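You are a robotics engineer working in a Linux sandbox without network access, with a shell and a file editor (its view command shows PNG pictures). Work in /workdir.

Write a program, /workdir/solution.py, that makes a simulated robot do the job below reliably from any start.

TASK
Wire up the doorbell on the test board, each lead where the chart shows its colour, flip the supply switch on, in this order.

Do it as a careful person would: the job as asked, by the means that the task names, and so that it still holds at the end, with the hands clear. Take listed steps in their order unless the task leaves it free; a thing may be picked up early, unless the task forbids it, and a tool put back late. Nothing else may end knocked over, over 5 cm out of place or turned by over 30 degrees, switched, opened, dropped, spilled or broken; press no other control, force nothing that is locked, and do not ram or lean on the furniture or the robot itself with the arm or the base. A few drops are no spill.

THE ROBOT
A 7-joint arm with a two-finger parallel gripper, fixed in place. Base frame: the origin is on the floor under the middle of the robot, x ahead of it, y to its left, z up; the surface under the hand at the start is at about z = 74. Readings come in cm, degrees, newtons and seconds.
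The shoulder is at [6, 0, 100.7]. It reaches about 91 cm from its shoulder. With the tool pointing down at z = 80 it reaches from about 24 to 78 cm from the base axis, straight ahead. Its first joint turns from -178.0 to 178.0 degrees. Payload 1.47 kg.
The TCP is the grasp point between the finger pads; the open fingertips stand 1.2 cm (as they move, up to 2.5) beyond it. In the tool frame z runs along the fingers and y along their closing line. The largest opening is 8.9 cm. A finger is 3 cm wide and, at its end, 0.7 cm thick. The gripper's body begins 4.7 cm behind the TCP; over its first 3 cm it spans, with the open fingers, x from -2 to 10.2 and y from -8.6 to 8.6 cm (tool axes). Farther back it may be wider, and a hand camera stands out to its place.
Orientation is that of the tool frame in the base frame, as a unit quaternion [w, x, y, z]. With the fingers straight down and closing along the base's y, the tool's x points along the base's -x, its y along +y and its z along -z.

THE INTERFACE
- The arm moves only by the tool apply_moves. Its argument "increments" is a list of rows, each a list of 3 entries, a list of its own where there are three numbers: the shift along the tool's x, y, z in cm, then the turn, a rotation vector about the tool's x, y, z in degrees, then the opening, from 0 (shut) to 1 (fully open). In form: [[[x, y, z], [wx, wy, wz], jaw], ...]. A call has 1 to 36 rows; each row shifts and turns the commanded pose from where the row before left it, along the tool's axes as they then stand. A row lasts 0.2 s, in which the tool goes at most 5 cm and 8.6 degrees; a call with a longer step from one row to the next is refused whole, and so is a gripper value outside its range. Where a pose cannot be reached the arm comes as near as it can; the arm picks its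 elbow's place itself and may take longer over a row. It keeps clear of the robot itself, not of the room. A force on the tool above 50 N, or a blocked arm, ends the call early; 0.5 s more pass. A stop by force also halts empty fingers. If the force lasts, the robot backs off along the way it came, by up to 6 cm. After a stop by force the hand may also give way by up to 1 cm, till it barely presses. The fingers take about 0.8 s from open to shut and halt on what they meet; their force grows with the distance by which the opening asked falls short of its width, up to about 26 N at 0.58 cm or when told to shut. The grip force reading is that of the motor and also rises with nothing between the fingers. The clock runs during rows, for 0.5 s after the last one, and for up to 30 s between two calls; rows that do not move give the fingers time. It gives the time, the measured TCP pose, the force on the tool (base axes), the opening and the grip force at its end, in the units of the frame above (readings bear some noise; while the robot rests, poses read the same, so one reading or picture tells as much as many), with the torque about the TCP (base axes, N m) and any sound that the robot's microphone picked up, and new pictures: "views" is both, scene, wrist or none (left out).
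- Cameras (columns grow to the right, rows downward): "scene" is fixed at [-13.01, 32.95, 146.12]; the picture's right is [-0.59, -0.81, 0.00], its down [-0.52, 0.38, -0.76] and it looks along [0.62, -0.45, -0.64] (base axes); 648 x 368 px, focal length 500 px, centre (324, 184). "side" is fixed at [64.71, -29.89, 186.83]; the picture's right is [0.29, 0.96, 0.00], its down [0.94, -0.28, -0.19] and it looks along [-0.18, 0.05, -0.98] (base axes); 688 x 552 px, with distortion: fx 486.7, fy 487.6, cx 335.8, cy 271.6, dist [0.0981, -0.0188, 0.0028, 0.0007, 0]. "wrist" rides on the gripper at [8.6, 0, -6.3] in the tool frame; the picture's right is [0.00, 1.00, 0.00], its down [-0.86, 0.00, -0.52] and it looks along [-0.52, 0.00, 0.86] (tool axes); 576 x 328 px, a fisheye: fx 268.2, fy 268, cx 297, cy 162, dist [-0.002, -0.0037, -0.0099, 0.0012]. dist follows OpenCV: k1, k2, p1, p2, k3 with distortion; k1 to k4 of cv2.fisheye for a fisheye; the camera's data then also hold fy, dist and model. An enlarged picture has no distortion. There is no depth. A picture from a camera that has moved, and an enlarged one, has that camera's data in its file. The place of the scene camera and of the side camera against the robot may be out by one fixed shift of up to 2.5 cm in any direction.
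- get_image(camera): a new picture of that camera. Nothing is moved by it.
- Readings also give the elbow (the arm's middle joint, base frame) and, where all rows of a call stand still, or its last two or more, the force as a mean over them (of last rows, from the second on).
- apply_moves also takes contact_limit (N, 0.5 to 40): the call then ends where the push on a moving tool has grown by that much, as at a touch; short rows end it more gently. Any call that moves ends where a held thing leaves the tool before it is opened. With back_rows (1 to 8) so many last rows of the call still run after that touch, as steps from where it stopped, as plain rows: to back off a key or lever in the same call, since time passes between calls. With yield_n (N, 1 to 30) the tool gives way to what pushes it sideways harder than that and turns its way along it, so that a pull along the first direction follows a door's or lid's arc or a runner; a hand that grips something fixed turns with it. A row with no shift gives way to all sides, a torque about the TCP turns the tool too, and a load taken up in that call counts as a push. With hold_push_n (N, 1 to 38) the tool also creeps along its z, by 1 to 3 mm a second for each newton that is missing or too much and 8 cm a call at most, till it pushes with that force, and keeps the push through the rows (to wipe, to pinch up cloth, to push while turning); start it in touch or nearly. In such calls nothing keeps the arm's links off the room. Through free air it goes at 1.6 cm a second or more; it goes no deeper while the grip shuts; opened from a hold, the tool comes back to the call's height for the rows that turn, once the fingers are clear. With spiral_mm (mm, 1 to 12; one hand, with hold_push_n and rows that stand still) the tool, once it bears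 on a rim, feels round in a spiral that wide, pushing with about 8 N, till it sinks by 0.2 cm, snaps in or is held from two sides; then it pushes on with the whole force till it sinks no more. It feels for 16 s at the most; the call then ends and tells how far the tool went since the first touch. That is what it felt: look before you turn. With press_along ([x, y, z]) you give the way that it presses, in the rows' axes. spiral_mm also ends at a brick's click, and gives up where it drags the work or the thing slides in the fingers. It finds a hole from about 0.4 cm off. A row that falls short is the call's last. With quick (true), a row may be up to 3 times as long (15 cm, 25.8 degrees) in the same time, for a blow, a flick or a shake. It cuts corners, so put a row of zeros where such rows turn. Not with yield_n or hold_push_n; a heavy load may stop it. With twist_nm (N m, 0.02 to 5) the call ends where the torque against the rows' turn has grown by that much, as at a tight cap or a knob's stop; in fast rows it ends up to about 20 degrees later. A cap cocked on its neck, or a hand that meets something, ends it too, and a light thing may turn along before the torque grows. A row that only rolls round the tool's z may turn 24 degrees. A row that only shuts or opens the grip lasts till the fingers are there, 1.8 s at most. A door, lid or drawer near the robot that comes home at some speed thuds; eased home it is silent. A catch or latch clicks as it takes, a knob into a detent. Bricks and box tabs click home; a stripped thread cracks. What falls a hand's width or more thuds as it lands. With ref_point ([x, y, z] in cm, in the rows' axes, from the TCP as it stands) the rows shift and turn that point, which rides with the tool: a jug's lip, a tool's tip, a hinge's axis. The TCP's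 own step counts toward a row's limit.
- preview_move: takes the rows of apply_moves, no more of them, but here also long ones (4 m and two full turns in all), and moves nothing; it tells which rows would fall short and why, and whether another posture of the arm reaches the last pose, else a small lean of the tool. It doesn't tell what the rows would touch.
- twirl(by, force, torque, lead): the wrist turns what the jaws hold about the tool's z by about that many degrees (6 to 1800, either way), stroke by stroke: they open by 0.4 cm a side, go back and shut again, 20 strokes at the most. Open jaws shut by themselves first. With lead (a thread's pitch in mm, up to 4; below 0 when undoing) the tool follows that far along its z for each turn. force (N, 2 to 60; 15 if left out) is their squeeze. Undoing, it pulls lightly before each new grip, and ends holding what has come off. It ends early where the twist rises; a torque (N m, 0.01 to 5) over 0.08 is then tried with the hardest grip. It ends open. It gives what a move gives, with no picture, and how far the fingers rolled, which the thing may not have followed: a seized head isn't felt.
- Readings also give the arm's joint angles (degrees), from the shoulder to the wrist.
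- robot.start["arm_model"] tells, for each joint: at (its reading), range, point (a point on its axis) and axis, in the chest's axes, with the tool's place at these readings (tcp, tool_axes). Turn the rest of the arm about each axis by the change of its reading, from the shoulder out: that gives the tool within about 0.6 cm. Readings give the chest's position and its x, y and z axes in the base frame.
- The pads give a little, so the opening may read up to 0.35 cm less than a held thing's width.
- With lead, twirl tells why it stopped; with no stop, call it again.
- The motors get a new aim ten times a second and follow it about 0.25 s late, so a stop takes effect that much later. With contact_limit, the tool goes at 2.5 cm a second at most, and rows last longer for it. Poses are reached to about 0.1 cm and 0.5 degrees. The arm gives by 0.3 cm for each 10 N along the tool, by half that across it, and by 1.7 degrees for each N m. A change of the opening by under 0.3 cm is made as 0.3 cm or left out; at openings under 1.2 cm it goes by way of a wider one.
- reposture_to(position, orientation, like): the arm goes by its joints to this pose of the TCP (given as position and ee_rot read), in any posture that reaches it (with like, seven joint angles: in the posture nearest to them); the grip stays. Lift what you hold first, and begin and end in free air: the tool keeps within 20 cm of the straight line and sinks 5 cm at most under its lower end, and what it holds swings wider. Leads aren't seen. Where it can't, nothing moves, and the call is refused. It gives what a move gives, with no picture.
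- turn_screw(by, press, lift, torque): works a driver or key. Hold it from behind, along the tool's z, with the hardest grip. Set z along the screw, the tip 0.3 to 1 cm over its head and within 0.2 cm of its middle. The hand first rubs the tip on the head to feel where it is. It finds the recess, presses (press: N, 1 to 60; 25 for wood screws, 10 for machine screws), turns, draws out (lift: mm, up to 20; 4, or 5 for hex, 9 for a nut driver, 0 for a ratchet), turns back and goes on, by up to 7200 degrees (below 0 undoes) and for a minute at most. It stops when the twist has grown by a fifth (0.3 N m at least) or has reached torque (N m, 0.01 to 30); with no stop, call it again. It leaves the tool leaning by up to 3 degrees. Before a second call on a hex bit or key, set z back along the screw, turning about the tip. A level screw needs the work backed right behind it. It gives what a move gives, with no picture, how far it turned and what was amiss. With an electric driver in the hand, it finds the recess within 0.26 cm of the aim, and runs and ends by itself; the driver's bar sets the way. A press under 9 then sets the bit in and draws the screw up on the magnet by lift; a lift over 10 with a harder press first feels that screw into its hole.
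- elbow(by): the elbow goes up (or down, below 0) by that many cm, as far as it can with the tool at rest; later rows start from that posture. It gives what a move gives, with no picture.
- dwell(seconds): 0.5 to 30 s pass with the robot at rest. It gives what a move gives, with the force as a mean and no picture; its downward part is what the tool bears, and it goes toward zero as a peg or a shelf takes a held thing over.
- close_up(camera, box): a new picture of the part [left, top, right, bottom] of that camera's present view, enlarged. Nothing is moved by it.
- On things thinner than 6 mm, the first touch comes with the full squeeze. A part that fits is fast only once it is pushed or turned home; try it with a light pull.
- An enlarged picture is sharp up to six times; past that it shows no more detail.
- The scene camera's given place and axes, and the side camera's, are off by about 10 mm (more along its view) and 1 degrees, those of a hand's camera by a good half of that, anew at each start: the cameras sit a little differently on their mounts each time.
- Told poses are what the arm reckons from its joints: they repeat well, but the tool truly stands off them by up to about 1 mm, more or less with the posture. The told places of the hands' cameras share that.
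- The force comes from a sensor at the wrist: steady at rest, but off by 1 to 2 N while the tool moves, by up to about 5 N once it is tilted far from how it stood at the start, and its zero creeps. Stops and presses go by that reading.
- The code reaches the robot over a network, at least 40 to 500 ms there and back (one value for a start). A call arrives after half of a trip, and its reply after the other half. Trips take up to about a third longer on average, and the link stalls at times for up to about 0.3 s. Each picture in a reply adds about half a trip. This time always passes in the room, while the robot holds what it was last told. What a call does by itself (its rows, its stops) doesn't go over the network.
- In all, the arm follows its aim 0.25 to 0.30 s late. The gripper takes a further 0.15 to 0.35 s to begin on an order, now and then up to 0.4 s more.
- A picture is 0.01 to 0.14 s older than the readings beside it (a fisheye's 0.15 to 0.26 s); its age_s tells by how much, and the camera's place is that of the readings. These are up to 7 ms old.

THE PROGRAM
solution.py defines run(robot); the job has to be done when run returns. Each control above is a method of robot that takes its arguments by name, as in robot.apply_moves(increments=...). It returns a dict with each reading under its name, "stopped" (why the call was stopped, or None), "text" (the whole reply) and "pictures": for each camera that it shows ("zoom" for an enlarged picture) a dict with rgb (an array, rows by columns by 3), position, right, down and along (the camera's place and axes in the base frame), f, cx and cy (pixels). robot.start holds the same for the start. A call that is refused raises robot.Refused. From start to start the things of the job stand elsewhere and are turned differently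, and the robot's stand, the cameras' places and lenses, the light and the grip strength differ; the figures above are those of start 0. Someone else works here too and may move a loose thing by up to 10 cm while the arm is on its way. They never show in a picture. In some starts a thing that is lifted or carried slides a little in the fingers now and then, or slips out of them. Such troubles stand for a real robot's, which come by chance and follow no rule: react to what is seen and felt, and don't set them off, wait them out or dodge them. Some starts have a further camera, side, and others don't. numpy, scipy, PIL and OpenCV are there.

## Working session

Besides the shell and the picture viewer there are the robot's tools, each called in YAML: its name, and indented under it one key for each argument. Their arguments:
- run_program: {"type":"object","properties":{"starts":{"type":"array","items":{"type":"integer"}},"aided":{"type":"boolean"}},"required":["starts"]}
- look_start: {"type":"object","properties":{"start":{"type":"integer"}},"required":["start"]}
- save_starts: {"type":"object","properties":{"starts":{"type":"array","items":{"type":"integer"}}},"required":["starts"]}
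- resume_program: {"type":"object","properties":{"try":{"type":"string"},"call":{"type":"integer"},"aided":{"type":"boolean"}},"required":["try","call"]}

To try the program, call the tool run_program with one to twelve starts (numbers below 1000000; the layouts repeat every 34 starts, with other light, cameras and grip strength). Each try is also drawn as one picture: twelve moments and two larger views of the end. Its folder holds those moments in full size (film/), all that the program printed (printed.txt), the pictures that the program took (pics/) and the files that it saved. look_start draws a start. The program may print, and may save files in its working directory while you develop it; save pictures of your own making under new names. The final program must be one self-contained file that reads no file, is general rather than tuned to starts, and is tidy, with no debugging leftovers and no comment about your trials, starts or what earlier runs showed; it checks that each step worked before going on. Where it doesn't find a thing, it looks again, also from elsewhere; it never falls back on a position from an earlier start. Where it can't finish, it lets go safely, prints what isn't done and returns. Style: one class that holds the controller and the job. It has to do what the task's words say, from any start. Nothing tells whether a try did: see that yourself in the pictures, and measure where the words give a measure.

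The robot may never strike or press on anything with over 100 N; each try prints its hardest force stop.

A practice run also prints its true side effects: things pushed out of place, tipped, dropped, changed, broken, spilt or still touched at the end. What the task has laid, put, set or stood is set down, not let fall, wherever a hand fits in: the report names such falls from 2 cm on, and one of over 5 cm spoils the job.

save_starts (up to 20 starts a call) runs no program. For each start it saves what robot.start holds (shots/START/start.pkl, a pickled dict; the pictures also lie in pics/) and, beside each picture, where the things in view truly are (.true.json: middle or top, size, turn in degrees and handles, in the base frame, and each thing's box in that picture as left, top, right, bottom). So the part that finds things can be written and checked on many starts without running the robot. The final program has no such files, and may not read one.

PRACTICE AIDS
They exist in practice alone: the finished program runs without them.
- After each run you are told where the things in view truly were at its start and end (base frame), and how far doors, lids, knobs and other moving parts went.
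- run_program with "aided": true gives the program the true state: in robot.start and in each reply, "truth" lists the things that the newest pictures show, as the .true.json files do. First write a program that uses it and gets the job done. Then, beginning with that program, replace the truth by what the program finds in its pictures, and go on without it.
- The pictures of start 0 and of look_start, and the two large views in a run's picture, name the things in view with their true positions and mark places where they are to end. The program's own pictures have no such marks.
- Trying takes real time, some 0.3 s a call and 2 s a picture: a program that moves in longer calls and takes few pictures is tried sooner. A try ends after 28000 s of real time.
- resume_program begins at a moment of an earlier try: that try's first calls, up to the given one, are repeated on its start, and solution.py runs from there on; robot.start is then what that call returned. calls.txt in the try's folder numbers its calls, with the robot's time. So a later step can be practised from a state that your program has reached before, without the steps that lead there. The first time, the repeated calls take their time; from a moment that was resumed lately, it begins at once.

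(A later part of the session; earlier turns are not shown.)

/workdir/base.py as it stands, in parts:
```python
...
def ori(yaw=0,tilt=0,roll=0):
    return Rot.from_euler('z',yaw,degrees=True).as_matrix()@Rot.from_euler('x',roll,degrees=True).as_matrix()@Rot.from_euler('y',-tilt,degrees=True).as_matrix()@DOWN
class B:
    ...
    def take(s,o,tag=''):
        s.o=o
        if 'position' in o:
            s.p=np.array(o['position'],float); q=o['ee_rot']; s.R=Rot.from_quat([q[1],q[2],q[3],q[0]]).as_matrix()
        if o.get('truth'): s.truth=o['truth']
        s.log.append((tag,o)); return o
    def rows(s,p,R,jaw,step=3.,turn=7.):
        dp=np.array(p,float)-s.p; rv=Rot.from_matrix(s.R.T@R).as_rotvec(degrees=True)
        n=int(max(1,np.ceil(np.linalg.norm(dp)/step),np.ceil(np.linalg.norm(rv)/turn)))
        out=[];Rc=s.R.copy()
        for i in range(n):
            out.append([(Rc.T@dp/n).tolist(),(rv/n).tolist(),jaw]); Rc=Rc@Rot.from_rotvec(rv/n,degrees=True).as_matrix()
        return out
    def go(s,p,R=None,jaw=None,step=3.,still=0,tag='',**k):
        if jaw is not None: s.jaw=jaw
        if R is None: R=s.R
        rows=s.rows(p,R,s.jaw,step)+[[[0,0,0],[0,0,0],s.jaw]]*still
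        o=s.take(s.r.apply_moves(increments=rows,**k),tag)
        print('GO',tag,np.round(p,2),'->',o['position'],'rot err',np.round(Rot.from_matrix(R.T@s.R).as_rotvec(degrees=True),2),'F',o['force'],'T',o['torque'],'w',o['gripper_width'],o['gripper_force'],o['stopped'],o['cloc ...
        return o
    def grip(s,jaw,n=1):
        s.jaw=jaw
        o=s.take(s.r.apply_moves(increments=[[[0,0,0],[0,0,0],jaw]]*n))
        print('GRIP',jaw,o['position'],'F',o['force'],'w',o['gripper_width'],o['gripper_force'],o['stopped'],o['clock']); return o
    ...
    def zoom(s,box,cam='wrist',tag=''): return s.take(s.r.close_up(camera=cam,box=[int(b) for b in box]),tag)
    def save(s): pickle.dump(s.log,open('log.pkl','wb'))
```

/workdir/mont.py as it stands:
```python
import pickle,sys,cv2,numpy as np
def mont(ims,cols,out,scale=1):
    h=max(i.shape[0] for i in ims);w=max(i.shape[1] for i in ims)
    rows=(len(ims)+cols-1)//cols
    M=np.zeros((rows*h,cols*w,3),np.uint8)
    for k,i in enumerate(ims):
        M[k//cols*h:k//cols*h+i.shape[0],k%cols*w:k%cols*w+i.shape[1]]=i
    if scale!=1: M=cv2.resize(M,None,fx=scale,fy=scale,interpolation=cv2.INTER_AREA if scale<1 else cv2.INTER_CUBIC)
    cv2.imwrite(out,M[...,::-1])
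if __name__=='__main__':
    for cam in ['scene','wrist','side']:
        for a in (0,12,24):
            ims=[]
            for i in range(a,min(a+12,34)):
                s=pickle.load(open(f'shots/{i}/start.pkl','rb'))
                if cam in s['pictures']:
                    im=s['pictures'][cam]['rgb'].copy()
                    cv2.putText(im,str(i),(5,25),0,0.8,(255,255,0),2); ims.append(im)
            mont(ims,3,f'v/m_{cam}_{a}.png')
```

View /workdir/v/b.png

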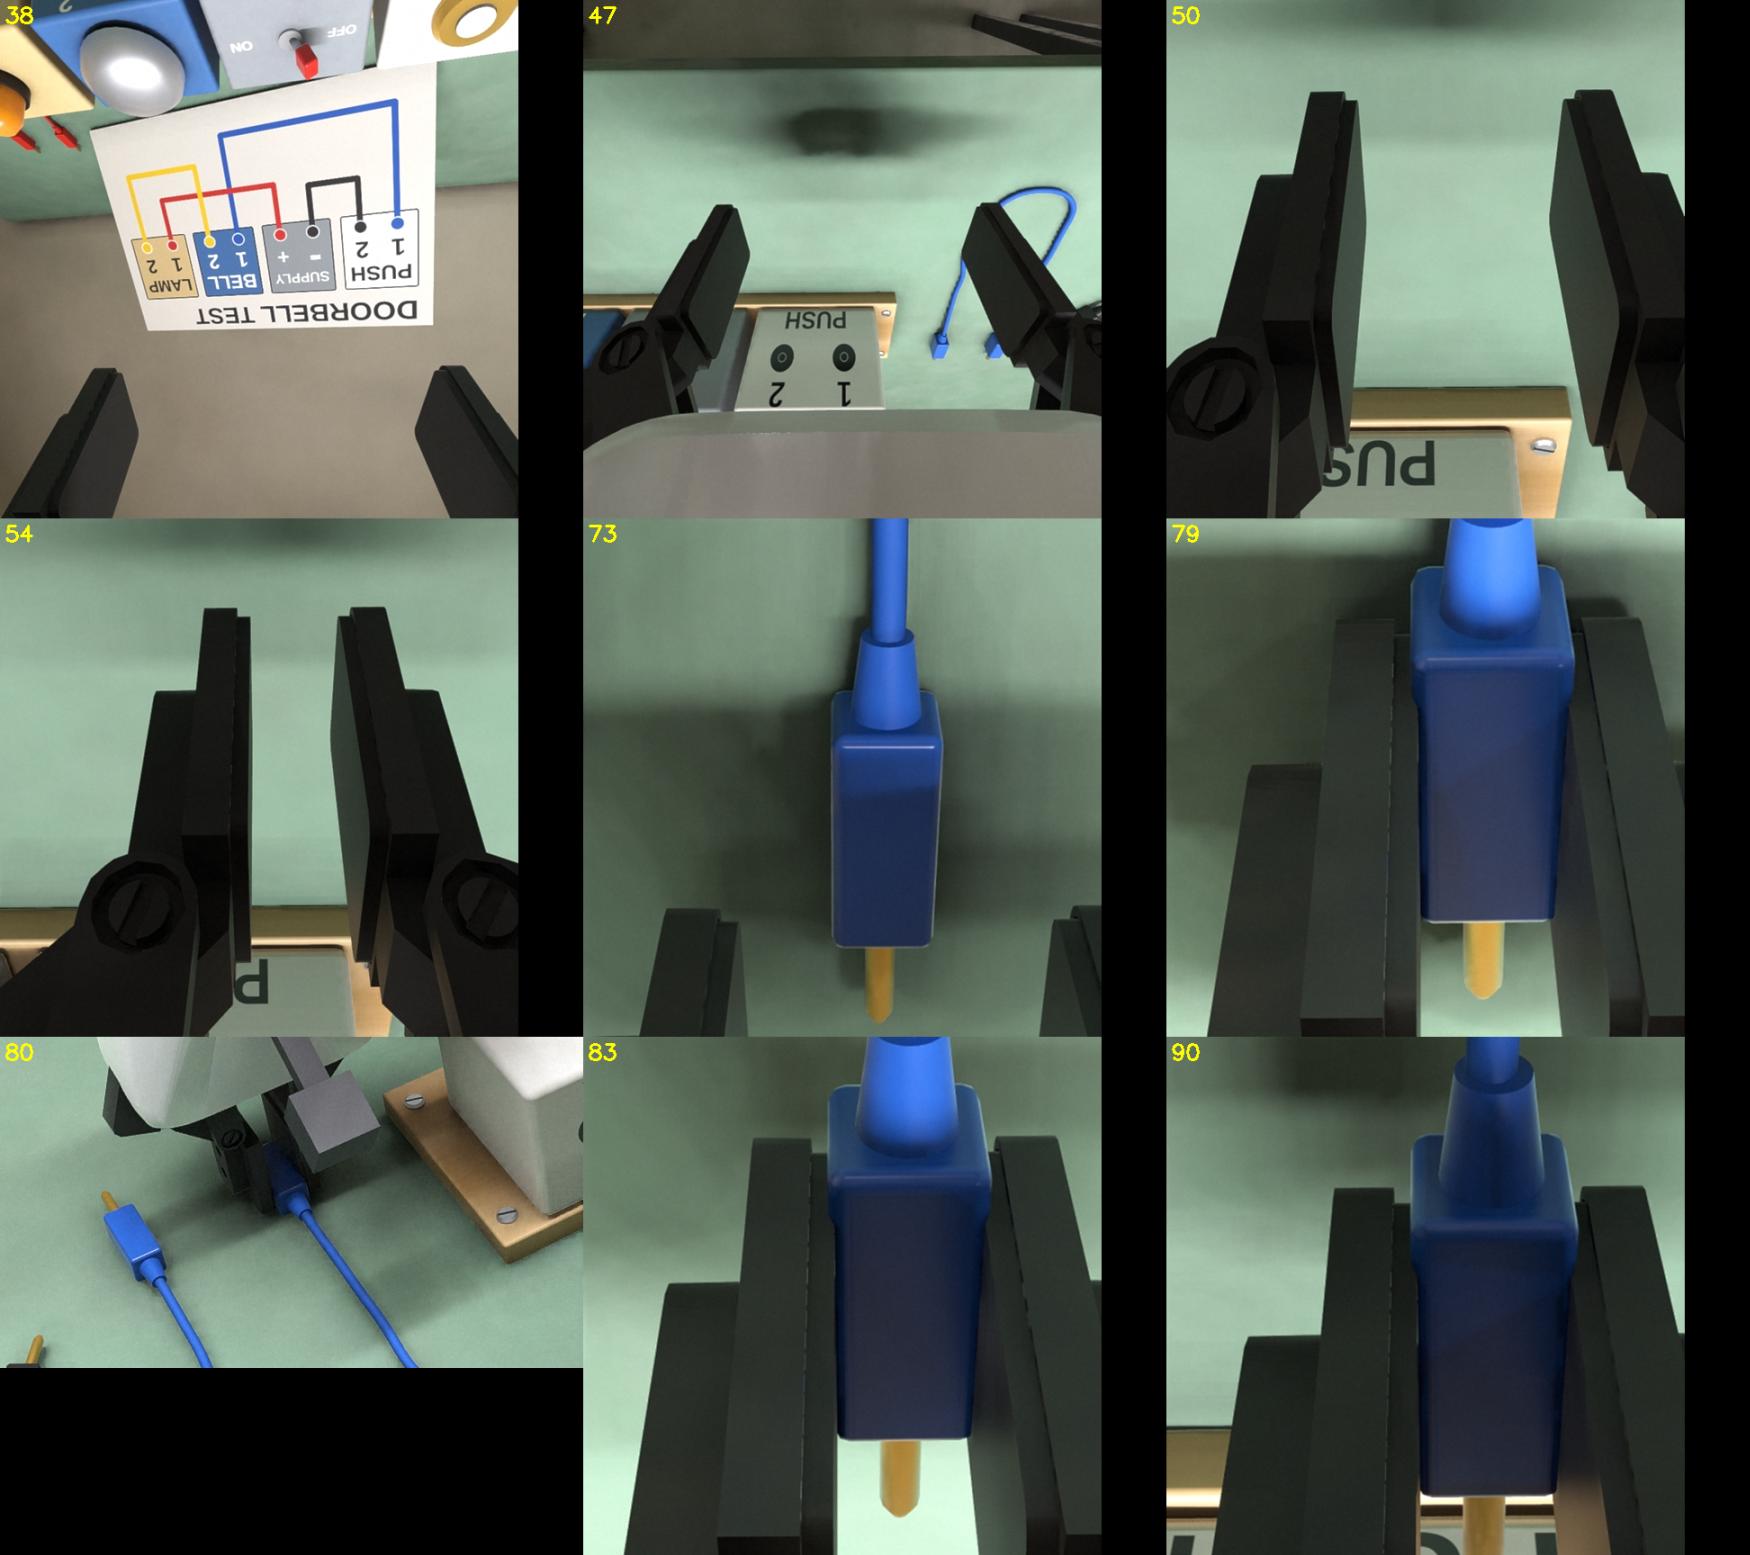

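View /workdir/v/a.png

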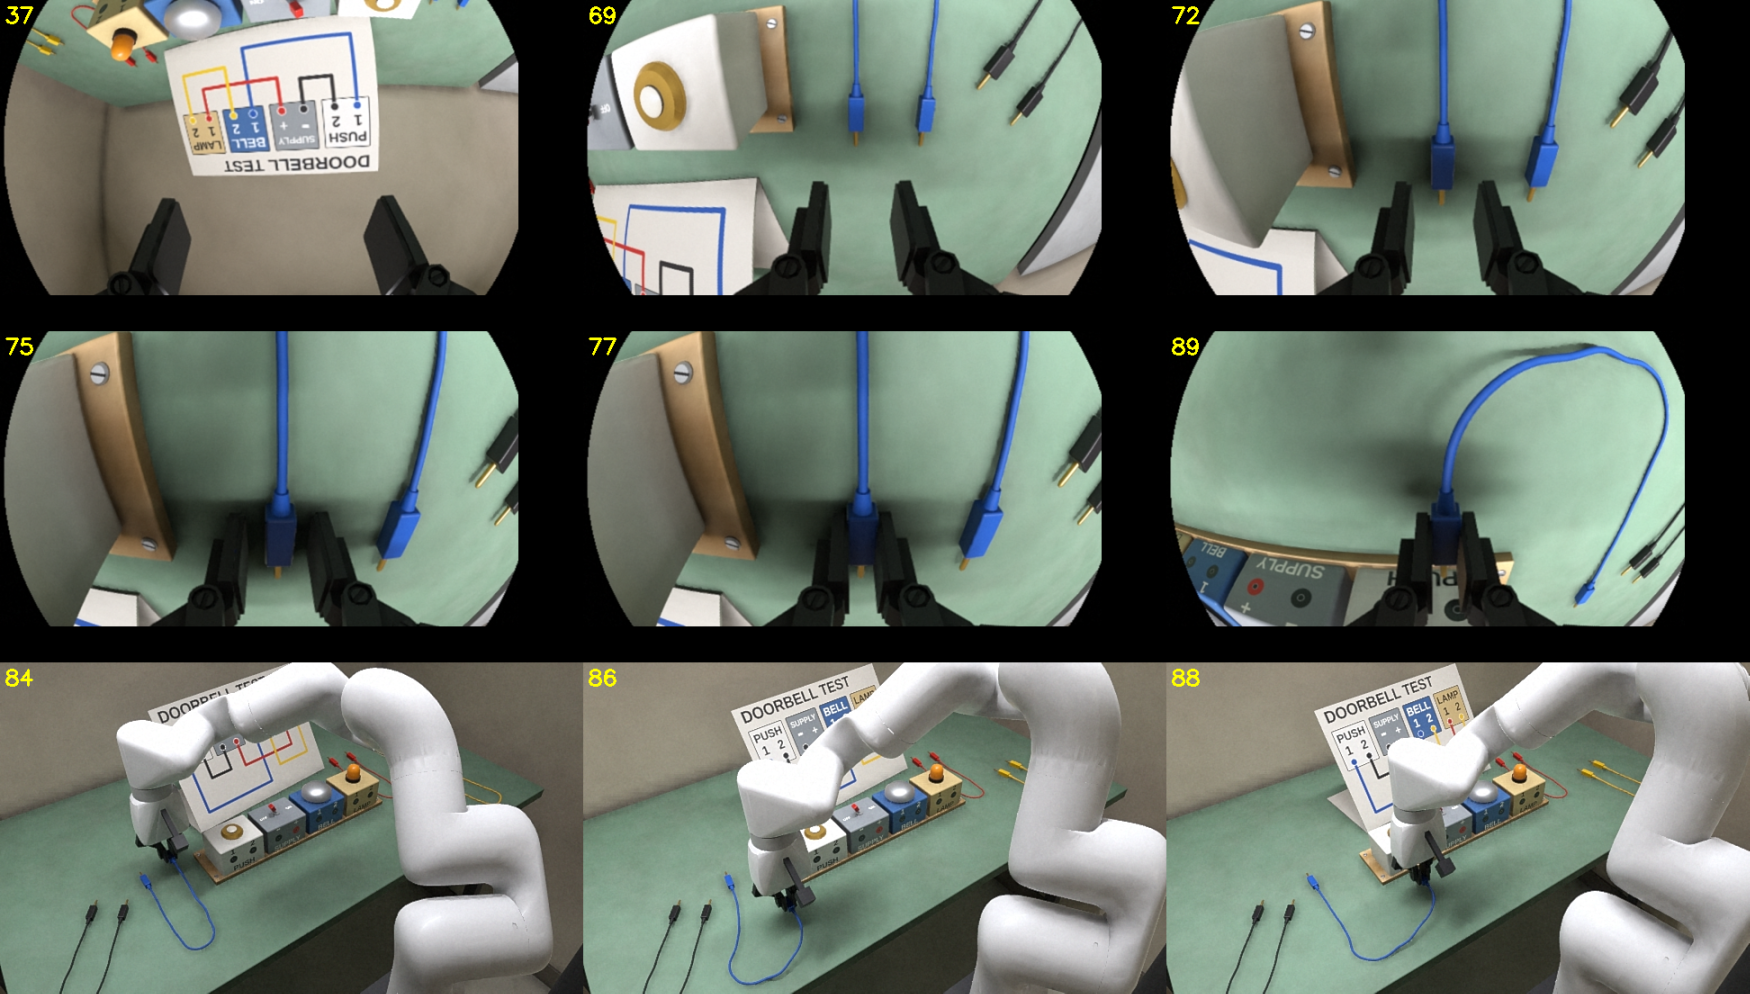

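```bash
cd /workdir; cat > cal0.py <<'E'
import numpy as np,pickle,cv2,glob
from scipy.spatial.transform import Rotation as Rot
from scipy.optimize import least_squares
from mont import mont
def load(run):
    log=pickle.load(open(glob.glob(f'runs/{run}*')[0]+'/log.pkl','rb')); out=[]
    for tag,o in log:
        if 'position' in o:
            p=np.array(o['position']);q=o['ee_rot'];R=Rot.from_quat([*q[1:],q[0]]).as_matrix(); w=o['gripper_width']
        for c,pic in o.get('pictures',{}).items(): out.append(dict(tag=tag,cam=c,p=p,R=R,pic=pic,w=w))
    return out
def axes(pic):
    A=np.array([pic['right'],pic['down'],pic['along']]).T
    u,_,v=np.linalg.svd(A); return u@v
def proj(pic,X,e=np.zeros(6)):
    A=axes(pic); c=pic['position']+A@e[:3]; A=A@Rot.from_rotvec(e[3:],degrees=True).as_matrix()
    Y=(X-c)@A
    if pic.get('model')=='fisheye':
        r=np.hypot(Y[...,0],Y[...,1])+1e-9; t=np.arctan2(r,Y[...,2]); k=pic['dist']; t2=t*t
        s=t*(1+t2*(k[0]+t2*(k[1]+t2*(k[2]+t2*k[3]))))/r
    else: s=1/Y[...,2]
    return np.stack([pic['cx']+pic['f']*s*Y[...,0],pic['cy']+pic.get('fy',pic['f'])*s*Y[...,1]],-1)
def rect(pic,X,e):
    uv=proj(pic,X,e).astype(np.float32); return cv2.remap(pic['rgb'],uv[...,0],uv[...,1],cv2.INTER_CUBIC)
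if __name__=='__main__':
    V=load('004')
    for v in V:
        if v['cam'] in('wrist','zoom'):
            pic=v['pic']; print(v['tag'],v['cam'],np.round(v['R'].T@(pic['position']-v['p']),2),np.round(Rot.from_matrix(v['R'].T@axes(pic)).as_euler('ZXY',degrees=True),2),pic['f'],pic['cx'],pic['cy'],pic['age_s'])
    ims=[]
    y,z=np.meshgrid(np.arange(10,-40,-.04),np.arange(83,73,-.04))
    for v in V:
        if v['tag']=='calzoom': ims.append(rect(v['pic'],np.stack([y*0+52.75,y,z],-1),np.zeros(6)))
    mont(ims[:1]+ims[3:4]+ims[6:9],1,'v/a.png')
E
python3 cal0.py
```

```text
 wrist [ 8.62  0.01 -6.34] [ 8.987e+01 -3.120e+01  2.000e-02] 268.2 297.0 162.0 0.236
calpic wrist [ 8.61 -0.04 -6.35] [ 90.   -31.17   0.16] 268.2 297.0 162.0 0.223
calzoom zoom [ 8.61 -0.04 -6.35] [ 90.   -31.18   0.15] 297.8 287.8 227.6 0.249
calpic wrist [ 8.6   0.03 -6.34] [ 9.001e+01 -3.119e+01  3.000e-02] 268.2 297.0 162.0 0.226
calzoom zoom [ 8.61  0.02 -6.34] [ 9.000e+01 -3.119e+01  4.000e-02] 297.8 287.8 227.6 0.24
calpic wrist [ 8.61 -0.   -6.33] [ 8.993e+01 -3.124e+01  3.000e-02] 268.2 297.0 162.0 0.253
calzoom zoom [ 8.61 -0.   -6.33] [ 8.993e+01 -3.124e+01  4.000e-02] 297.8 287.8 227.6 0.246
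calpic wrist [ 8.59 -0.01 -6.34] [ 90.01 -31.22   0.16] 268.2 297.0 162.0 0.227
calzoom zoom [ 8.59 -0.01 -6.34] [ 90.01 -31.22   0.16] 297.8 287.8 227.6 0.244
calpic wrist [ 8.62 -0.01 -6.33] [ 8.989e+01 -3.115e+01  6.000e-02] 268.2 297.0 162.0 0.234
calzoom zoom [ 8.62 -0.01 -6.33] [ 8.988e+01 -3.116e+01  5.000e-02] 297.8 287.8 227.6 0.24
calpic wrist [ 8.6  -0.02 -6.35] [ 9.000e+01 -3.116e+01  8.000e-02] 268.2 297.0 162.0 0.237
calzoom zoom [ 8.6  -0.02 -6.35] [ 9.000e+01 -3.116e+01  8.000e-02] 297.8 287.8 227.6 0.241
calpic wrist [ 8.62 -0.   -6.34] [ 8.989e+01 -3.124e+01  4.000e-02] 268.2 297.0 162.0 0.24
calzoom zoom [ 8.62 -0.   -6.34] [ 8.988e+01 -3.124e+01  3.000e-02] 297.8 287.8 227.6 0.234
calpic wrist [ 8.62 -0.   -6.32] [ 8.994e+01 -3.118e+01  5.000e-02] 268.2 297.0 162.0 0.243
calzoom zoom [ 8.62 -0.01 -6.32] [ 8.994e+01 -3.118e+01  6.000e-02] 297.8 287.8 227.6 0.237
calpic wrist [ 8.62 -0.02 -6.33] [ 8.995e+01 -3.127e+01  8.000e-02] 268.2 297.0 162.0 0.25
calzoom zoom [ 8.62 -0.02 -6.33] [ 8.995e+01 -3.127e+01  7.000e-02] 297.8 287.8 227.6 0.244
calpic wrist [ 8.59 -0.02 -6.36] [ 90.04 -31.12   0.11] 268.2 297.0 162.0 0.254
calzoom zoom [ 8.59 -0.01 -6.36] [ 90.05 -31.12   0.12] 297.8 287.8 227.6 0.224
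 wrist [ 8.59 -0.01 -6.35] [ 90.08 -31.2    0.12] 268.2 297.0 162.0 0.248
 zoom [ 8.6  -0.01 -6.34] [ 90.08 -31.19   0.13] 389.1 287.8 317.4 0.228
fing wrist [ 8.64 -0.01 -6.34] [ 8.993e+01 -3.117e+01  8.000e-02] 268.2 297.0 162.0 0.24
fingzoom zoom [ 8.64 -0.01 -6.34] [ 8.993e+01 -3.117e+01  8.000e-02] 297.8 287.8 157.0 0.224
fing wrist [ 8.64  0.   -6.35] [ 8.993e+01 -3.117e+01  8.000e-02] 268.2 297.0 162.0 0.223
fingzoom zoom [ 8.64 -0.01 -6.35] [ 8.993e+01 -3.117e+01  8.000e-02] 799.7 287.8 -18.0 0.25
fing wrist [ 8.64 -0.01 -6.35] [ 8.993e+01 -3.117e+01  8.000e-02] 268.2 297.0 162.0 0.249
fingzoom zoom [ 8.64 -0.01 -6.35] [ 8.993e+01 -3.117e+01  8.000e-02] 799.7 287.8 -18.0 0.242
fing wrist [ 8.64 -0.01 -6.35] [ 8.993e+01 -3.117e+01  8.000e-02] 268.2 297.0 162.0 0.231
fingzoom zoom [ 8.64 -0.01 -6.35] [ 8.993e+01 -3.117e+01  8.000e-02] 799.7 287.8 -18.0 0.225
 wrist [ 8.62  0.   -6.34] [ 8.994e+01 -3.129e+01  3.000e-02] 268.2 297.0 162.0 0.246
 wrist [ 8.63  0.   -6.35] [ 8.993e+01 -3.124e+01  8.000e-02] 268.2 297.0 162.0 0.232
 zoom [ 8.63  0.   -6.35] [ 8.993e+01 -3.124e+01  7.000e-02] 1237.0 287.8 248.2 0.246
 wrist [ 8.61  0.   -6.35] [ 89.96 -31.2    0.09] 268.2 297.0 162.0 0.227
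 wrist [ 8.61 -0.01 -6.34] [ 89.95 -31.21   0.09] 268.2 297.0 162.0 0.229
 zoom [ 8.61 -0.01 -6.34] [ 89.95 -31.21   0.09] 1403.1 287.8 -94.2 0.246
 zoom [ 75.11  19.08 -69.49] [-53.97  49.84   0.  ] 2627.3 1002.2 -84.1 0.029
 wrist [ 8.62  0.03 -6.33] [ 8.997e+01 -3.122e+01  7.000e-02] 268.2 297.0 162.0 0.251
 zoom [ 8.62  0.05 -6.32] [ 8.994e+01 -3.122e+01  7.000e-02] 1403.1 287.8 -94.2 0.255
 wrist [ 8.59  0.03 -6.36] [ 8.996e+01 -3.123e+01  6.000e-02] 268.2 297.0 162.0 0.255
 zoom [ 8.59  0.03 -6.36] [ 8.995e+01 -3.123e+01  6.000e-02] 1432.5 287.8 -42.8 0.248
```

View /workdir/v/a.png

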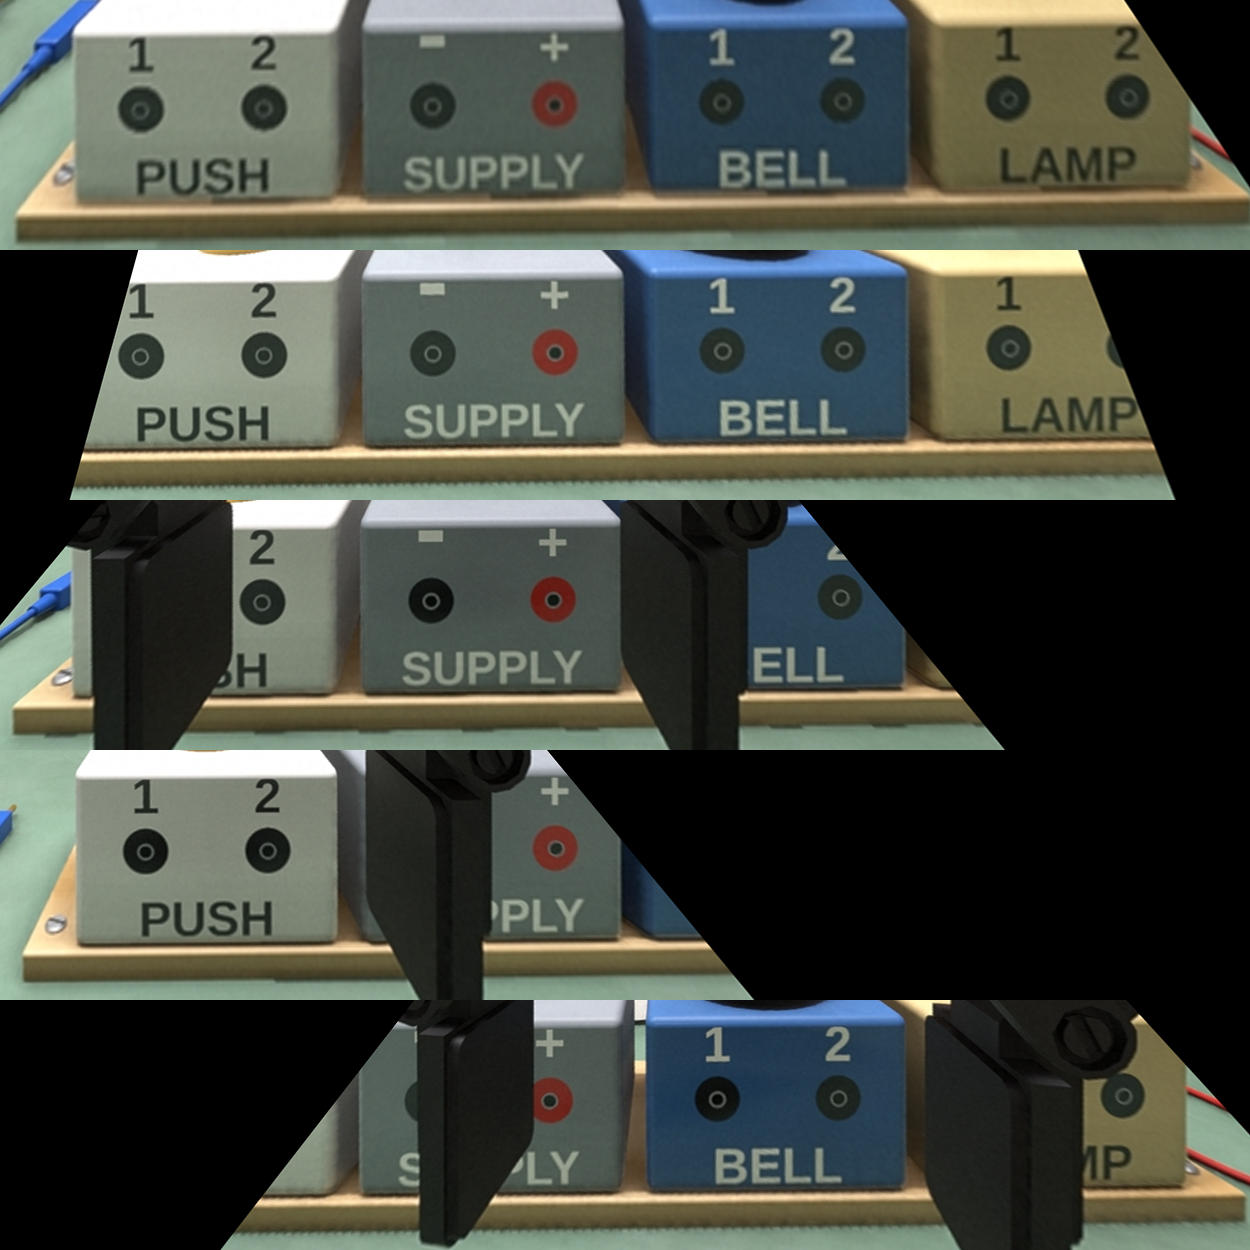

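```bash
cd /workdir; cat > cal1.py <<'E'
from cal0 import *
from scipy.ndimage import gaussian_filter1d
def disc(pic,c,e,rad=.89,search=.5):
    c=c.copy()
    for half in (search,.2):
        a=np.radians(np.arange(0,360,7.5)); r=np.arange(max(.42,rad-half),rad+half,.01)
        D=np.stack([0*a,np.cos(a),np.sin(a)],-1)
        X=c+D[:,None]*r[None,:,None]
        uv=proj(pic,X,e); h,w=pic['rgb'].shape[:2]
        if uv.min()<1 or uv[...,0].max()>w-2 or uv[...,1].max()>h-2: return None
        im=cv2.remap(pic['rgb'].astype(np.float32),*uv.astype(np.float32).transpose(2,0,1),cv2.INTER_CUBIC)
        g=np.linalg.norm(gaussian_filter1d(im,3,axis=1,order=1,mode='nearest'),axis=2)
        rr=r[g.argmax(1)]; P=D[:,1:]*rr[:,None]
        f=least_squares(lambda q:np.hypot(*(P-q[:2]).T)-q[2],[0,0,rad],loss='cauchy',f_scale=.02)
        c[1:]+=f.x[:2]
    if (np.abs(f.fun)<.04).mean()<.85: return None
    return c,f.x[2]
V=[v for v in load('004') if v['tag'] in('calzoom','calpic')]
S=np.array([[52.75,-10.3+11.4*(1-k//2)+2.4*(1-2*(k%2)),78.8] for k in range(8)])
e=np.array([-.55,0,0,0,0,0.])
for it in range(3):
    O=[]
    for v in V:
        for k in range(8):
            d=disc(v['pic'],S[k],e)
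            if d: O.append((v,k,proj(v['pic'],d[0],e),d[1]))
    def res(x):
        return np.concatenate([proj(v['pic'],x[8:].reshape(8,3)[k],x[:6])-uv+(x[6:8] if v['cam']=='wrist' else 0)-.5 for v,k,uv,_ in O])
    f=least_squares(res,np.r_[e,0,0,S.ravel()],loss='soft_l1',f_scale=.5)
    e=f.x[:6];S=f.x[8:].reshape(8,3)
    print(len(O),np.round(f.x[:8],3),f.fun.std(),np.mean([o[3] for o in O if o[0]['cam']=='zoom']))
print(np.round(S,3),np.round(np.diff(S[:,1]),3))
r=f.fun.reshape(-1,2)
for v in V: 
    m=[i for i,o in enumerate(O) if o[0] is v]
    if m: print(v['cam'],len(m),np.round(r[m].mean(0),2),np.round(r[m].std(0),2))
E
python3 cal1.py
```

```text
95 [-0.504 -0.051  0.168 -0.038 -0.074  0.403 -0.203 -0.225] 0.1365225845666749 0.9044457629845251
93 [-0.505 -0.047  0.167 -0.032 -0.069  0.409 -0.198 -0.235] 0.13999369031155298 0.8913786752452636
94 [-0.507 -0.044  0.168 -0.026 -0.064  0.408 -0.2   -0.232] 0.140234505634341 0.8914082488466452
[[ 52.483   3.579  79.051]
 [ 52.495  -1.214  79.048]
 [ 52.555  -7.813  79.018]
 [ 52.582 -12.626  79.008]
 [ 52.616 -19.241  78.996]
 [ 52.637 -24.06   78.997]
 [ 52.645 -30.653  79.011]
 [ 52.724 -35.55   78.964]] [-4.793 -6.599 -4.813 -6.615 -4.819 -6.593 -4.897]
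wrist 2 [ 0.21 -0.1 ] [0.03 0.07]
zoom 8 [ 0.1  -0.08] [0.12 0.08]
wrist 4 [-0.25  0.23] [0.05 0.03]
zoom 6 [-0.2   0.08] [0.02 0.09]
wrist 2 [ 0.03 -0.02] [0.03 0.12]
zoom 5 [ 0.04 -0.03] [0.03 0.14]
wrist 7 [-0.13 -0.02] [0.1  0.04]
zoom 6 [-0.07 -0.03] [0.12 0.06]
wrist 7 [ 0.06 -0.1 ] [0.08 0.12]
zoom 5 [ 0.04 -0.06] [0.09 0.05]
wrist 5 [0.02 0.05] [0.16 0.15]
zoom 7 [ 0.07 -0.05] [0.12 0.05]
wrist 6 [-0.02 -0.08] [0.07 0.04]
zoom 3 [-0.08  0.01] [0.05 0.07]
wrist 3 [0.09 0.04] [0.1  0.05]
zoom 3 [-0.04  0.07] [0.04 0.06]
wrist 5 [-0.03  0.09] [0.23 0.07]
zoom 3 [-0.09  0.15] [0.1  0.04]
wrist 3 [ 0.31 -0.06] [0.13 0.17]
zoom 4 [0.04 0.04] [0.06 0.12]
```

```bash
cd /workdir; cat > cal2.py <<'E'
from cal0 import *
e=np.array([-0.507,-0.044,0.168,-0.026,-0.064,0.408])
V=load('004')
def ray(pic,uv):
    A=axes(pic); c=pic['position']+A@e[:3]; A=A@Rot.from_rotvec(e[3:],degrees=True).as_matrix()
    return c,A@np.array([(uv[0]+.5-pic['cx'])/pic['f'],(uv[1]+.5-pic['cy'])/pic['f'],1])
Am=Rot.from_euler('ZXY',[89.97,-31.2,.07],degrees=True).as_matrix()
def tool(pic): return dict(pic,position=np.array([8.61,0,-6.34]),right=Am[:,0],down=Am[:,1],along=Am[:,2])
if __name__=='__main__':
  for v in V:
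    if v['tag']=='fingzoom':
        im=v['pic']['rgb'][...,1].astype(float); m=im<100
        m[:70]=0
        if v['w']>8: m[:200]=0
        cx=int(proj(tool(v['pic']),np.array([1.5,0,2.5]),e)[0])
        out=[]
        for side,sl in ((-1,slice(0,cx)),(1,slice(cx,576))):
            mm=np.zeros_like(m); mm[:,sl]=m[:,sl]
            top=np.nonzero(mm.sum(1)>8)[0][0]; xs=np.nonzero(mm[top+3])[0]
            u=xs[0]-.5 if side<0 else xs[-1]+.5
            c,d=ray(tool(v['pic']),(u,top-.5)); out.append((u,top,np.round(c+d*(1.6-c[0])/d[0],3)))
        print(v['w'],out)
  Z=[v for v in V if v['cam']=='zoom' and v['pic']['f']==1237.0][0]
  ims=[]
  for z in (74.65,75.3,74.0):
    x,y=np.meshgrid(np.arange(58,66,.01),np.arange(15.4,12.4,-.01))
    uv=(proj(Z['pic'],np.stack([x,y,x*0+z],-1),e)-.5).astype(np.float32)
    im=cv2.remap(Z['pic']['rgb'],uv[...,0],uv[...,1],cv2.INTER_CUBIC)
    for k in range(0,800,50): cv2.line(im,(k+10,0),(k+10,60),(255,255,255),1); cv2.putText(im,f'{k/100-4:.1f}',(k,20),0,.4,(255,255,0))
    ims.append(im)
  mont(ims,1,'v/a.png')
E
python3 cal2.py
```

```text
8.88 [(np.float64(145.5), np.int64(227), array([ 1.6  , -5.142,  0.965])), (np.float64(530.5), np.int64(207), array([1.6  , 8.013, 1.816]))]
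3.12 [(np.float64(158.5), np.int64(102), array([ 1.6  , -2.249,  2.211])), (np.float64(496.5), np.int64(100), array([1.6  , 2.305, 2.205]))]
1.32 [(np.float64(226.5), np.int64(99), array([ 1.6  , -1.336,  2.264])), (np.float64(428.5), np.int64(98), array([1.6  , 1.397, 2.257]))]
0.0 [(np.float64(282.5), np.int64(103), array([ 1.6  , -0.578,  2.173])), (np.float64(372.5), np.int64(103), array([1.6 , 0.63, 2.16]))]
```

View /workdir/v/a.png

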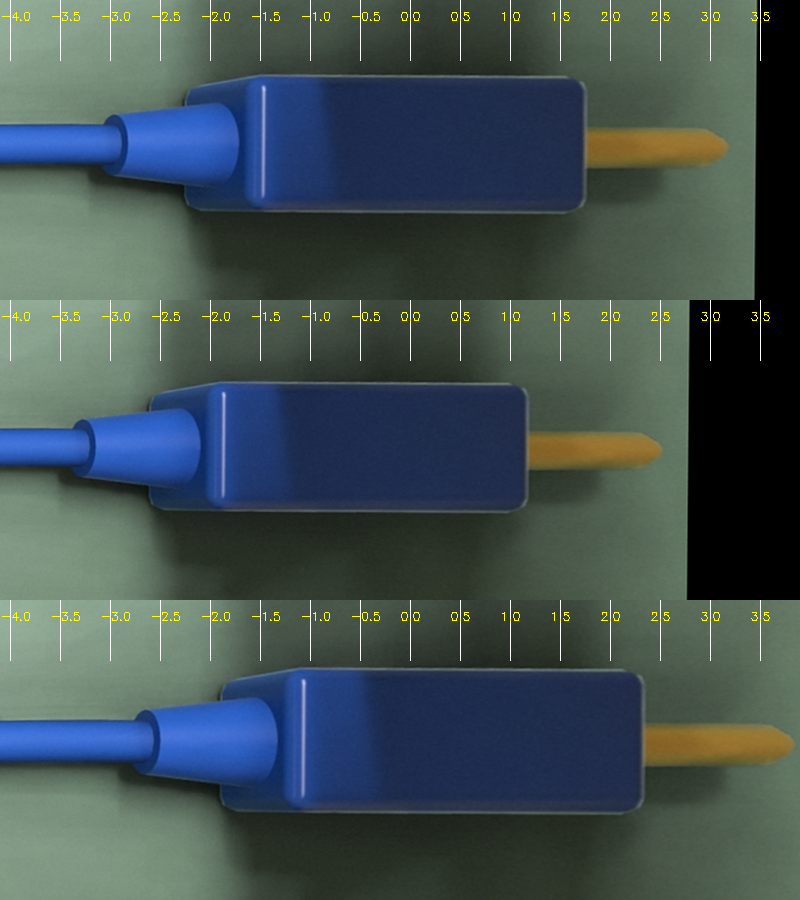

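```bash
cd /workdir; cat base.py > solution.py; cat >> solution.py <<'E'
def run(robot):
    b=B(robot)
    def st(p,**k):
        o=b.take(robot.apply_moves(increments=b.rows(p,ori(0,0),b.jaw,.1)+[[[0,0,0],[0,0,0],b.jaw]]*2,**k))
        print(np.round(p,2),o['position'],o['force'],o['torque'],o['gripper_width'],(o['stopped'] or '')[:20],[l for l in o['text'].split('\n') if 'sound' in l or 'hear' in l or 'micro' in l])
        return o
    try:
        b.take(robot.reposture_to(position=[55,13.9,92],orientation=[0,0,1,0],like=[-10,20,30,110,-10,50,-150])); print(b.o['text'])
        b.go([61.2,13.9,80],ori(0,0),jaw=.35,still=1)
        b.go([61.2,13.9,76.62],step=.3,contact_limit=4)
        b.grip(0); dz=b.p[2]-74.65; z=79.03+dz
        b.go([61.2,13.9,z]); b.go([46,13.9,z]); b.go([46,3.55,z]); b.go([47.8,3.55,z],still=2)
        b.zoom([247,180,347,300])
        for dy,dzz in ((.35,0),(0,.3),(.2,0)):
            print('offset',dy,dzz)
            st([47.8,3.55+dy,z+dzz])
            st([49.2,3.55+dy,z+dzz],contact_limit=5)
            b.zoom([267,240,337,310])
            st([47.8,3.55+dy,z+dzz])
        st([47.8,3.55,z])
        for x in np.arange(48.2,51.2,.15):
            o=st([x,3.55,z])
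            if abs(o['force'][0])>33: break
        print(o['text'])
        b.zoom([247,180,347,300]); b.zoom([230,190,290,250],'scene')
        for x in np.arange(x-.15,49.6,-.15): o=st([x,3.55,z])
        o=st([51.2,3.55,z],contact_limit=28); print(o['text'])
        b.grip(.3)
        b.go(b.p+[0,0,4],still=2); b.pic(); b.zoom([230,190,290,250],'scene')
        b.go([48,3.55,90]);b.go([61,20,90]); b.go([61,20,80],still=2); o=b.pic()
        t=min([t for t in o['truth'] if t['name']=='banana plug'],key=lambda t:np.hypot(t['centre'][0]-61,t['centre'][1]-20)); print(t)
        yaw=t['yaw']+90; d=np.array([np.cos(np.radians(yaw)),np.sin(np.radians(yaw)),0]); g=np.array(t['centre'])-.9*d
        b.go([g[0],g[1],80],ori(yaw));b.go([g[0],g[1],76.62],step=.3,contact_limit=4); b.grip(0); z=79.0+b.p[2]-74.65
        b.go([g[0],g[1],z]); b.go([42,20,z],ori(0)); b.pic('side'); b.go([42,0,z]); b.pic('side'); b.go([42,-19.24,z]); b.pic('side');b.go([47.8,-19.24,z],still=2)
        o=b.take(robot.apply_moves(increments=[[[0,0,0],[0,0,0],0]]*10,hold_push_n=26,spiral_mm=4,press_along=[-1,0,0])); print(o['text'])
        b.zoom([247,180,347,300])
        b.grip(.3)
        b.go(b.p+[0,0,4],still=2); b.pic();
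        b.go([45,-10,95],jaw=0); b.pic(); b.pic('side')
        b.go([56.75,-7,90]); b.go([56.75,-7,86.3])
        for y in np.arange(-7.6,-12,-.3):
            o=st([56.75,y,86.3]); 
            if abs(o['force'][1])>12: break
        b.go(b.p+[0,0,5]); b.go([45,-10,95]); b.pic(); b.pic('scene')
    finally: b.save()
E
```

```text
(no output)
```

run_program:
  starts: [0]
  aided: true

```text
start 0: the program ran to its end; ended at 156 s after 92 calls; force stops 0; side effects: none; picture: runs/005_start0/film.png
truly, at the start (base frame, cm): patch lead middle [47.6, 36.7, 74.3]; banana plug middle [60.2, 31.8, 74.6], turned -125.0 degrees; banana plug middle [56.7, 26.7, 74.6], turned -125.0 degrees; patch lead middle [48.9, 17.1, 74.3]; banana plug middle [62.2, 20.1, 74.6], turned -90.0 degrees; banana plug middle [62.1, 13.9, 74.6], turned -90.0 degrees; patch lead middle [61.5, -45.2, 74.3]; banana plug middle [75.0, -42.5, 74.6], turned -96.0 degrees; banana plug middle [74.3, -48.7, 74.6], turned -96.0 degrees; patch lead middle [43.7, -63.9, 74.3]; banana plug middle [56.0, -58.4, 74.6], turned -79.0 degrees; banana plug middle [57.2, -64.5, 74.6], turned -79.0 degrees; supply switch middle [56.7, -9.3, 84.0], turned to -26.0 degrees (shut -26.0, open 26.0)
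truly, at the end (base frame, cm): patch lead middle [47.6, 36.7, 74.3]; banana plug middle [60.2, 31.8, 74.6], turned -125.0 degrees; banana plug middle [56.7, 26.7, 74.6], turned -125.0 degrees; patch lead middle [38.6, -13.6, 75.4]; banana plug middle [51.3, -19.3, 79.0], turned -90.0 degrees; banana plug middle [43.6, 0.2, 74.6], turned -21.0 degrees; patch lead middle [61.5, -45.2, 74.3]; banana plug middle [75.0, -42.5, 74.6], turned -96.0 degrees; banana plug middle [74.3, -48.7, 74.6], turned -96.0 degrees; patch lead middle [43.7, -63.9, 74.3]; banana plug middle [56.0, -58.4, 74.6], turned -79.0 degrees; banana plug middle [57.2, -64.5, 74.6], turned -79.0 degrees; supply switch middle [56.7, -9.3, 84.0], turned to -25.9 degrees (shut -26.0, open 26.0); wiring chart middle [81.1, -16.6, 87.3], turned -83.0 degrees
truly, parts that move: supply switch turns from -26 (shut) to 26 (open) degrees: -26 at the start, -26 to 10.3 on the way, -25.9 at the end
-60.2, 58.6, -165.3]
GO  [ 47.8  -19.24  81.04] -> [47.84, -19.18, 81.08] rot err [0. 0. 0.] F [0.1, -0.2, -0.2] T [0.03, 0.02, -0.02] w 1.28 26.1 None 128.1 [-97.8, 49.2, 79.5, 125.7, -59.2, 60.3, -164.0]
clock: 132.6
position: [50.67, -19.23, 81.06]
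ee_rot: [-0.032, 0.002, 0.999, -0.003]
force: [-0.9, -0.9, -1.2]
mean force: [-7.78, -0.43, 1.11]
torque: [0.03, 0.0, -0.02]
gripper_width: 1.28
gripper_force: 26.4
joint angles: [-87.7, 50.4, 75.0, 116.6, -56.5, 65.9, -164.9]
elbow: [12.01, -23.2, 118.3]
joints allow a turn about the tool's z of: [360.0, -10.0]
the tool went since the first touch: [1.41, 0.0, 0.03]
chest position: [0.02, 0.01, 100.68]
chest axes: [[1.0, 0.0001, 0.0], [-0.0001, 1.0, 0.0], [0.0, 0.0, 1.0]]
heard: snap
stopped in row 10: it sank and bears again, or is held from two sides; the commanded pose is now the measured one
GRIP 0.3 [50.68, -19.22, 81.06] F [-0.1, -0.4, 0.0] w 2.72 0.0 None 134.1
GO  [ 50.68 -19.22  85.06] -> [50.65, -19.19, 85.04] rot err [0. 0. 0.] F [0.0, -0.2, -0.4] T [0.04, 0.01, 0.0] w 2.72 0.2 None 135.6 [-90.3, 47.4, 79.9, 115.6, -52.2, 69.4, -166.9]
GO  [ 45 -10  95] -> [44.86, -10.06, 94.99] rot err [ 0.12 -0.23 -0.11] F [0.0, -0.3, -0.1] T [0.05, 0.01, -0.01] w 0.0 21.1 None 137.4 [-108.5, 42.0, 108.9, 126.5, -40.4, 77.9, -160.6]
GO  [56.75 -7.   90.  ] -> [56.8, -6.98, 89.92] rot err [-0.12  0.35  0.11] F [0.4, -0.1, 0.1] T [0.03, 0.05, -0.01] w 0.0 20.5 None 139.4 [-70.1, 42.4, 77.9, 106.3, -43.4, 73.6, -157.8]
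GO  [56.75 -7.   86.3 ] -> [56.77, -6.95, 86.36] rot err [-0.   -0.11  0.  ] F [-0.1, 0.0, 0.2] T [0.02, 0.01, 0.0] w 0.0 20.5 None 140.4 [-68.6, 44.4, 74.3, 108.7, -46.3, 69.5, -156.3]
[56.75 -7.6  86.3 ] [56.76, -7.4, 86.46] [-1.3, 2.4, 3.6] [0.02, 0.04, -0.02] 0.0  []
[56.75 -7.9  86.3 ] [56.77, -7.83, 86.64] [-3.7, 4.2, 9.2] [-0.04, 0.06, -0.04] 0.0  []
[56.75 -8.2  86.3 ] [56.76, -7.87, 86.66] [-8.9, 7.0, 17.9] [-0.07, 0.17, -0.13] 0.0  []
[56.75 -8.5  86.3 ] [56.8, -9.26, 86.82] [-13.2, -2.9, 27.9] [-0.37, 0.25, -0.08] 0.0  []
[56.75 -8.8  86.3 ] [56.79, -7.38, 86.4] [-11.9, 14.0, 26.9] [-0.07, 0.14, -0.18] 0.0  ['heard: click']
GO  [56.79 -7.38 91.4 ] -> [56.74, -8.69, 89.95] rot err [-0.    0.45  0.58] F [-0.3, 0.0, -0.2] T [0.01, -0.04, 0.0] w 0.0 20.9 None 153.7 [-75.9, 42.7, 80.3, 109.6, -44.7, 69.2, -159.5]
GO  [ 45 -10  95] -> [45.01, -9.91, 95.04] rot err [ 0.   -0.11 -0.  ] F [0.1, -0.3, -0.2] T [0.04, 0.04, -0.01] w 0.0 20.6 None 155.3 [-112.2, 43.1, 111.0, 129.1, -40.7, 74.1, -161.3]
```

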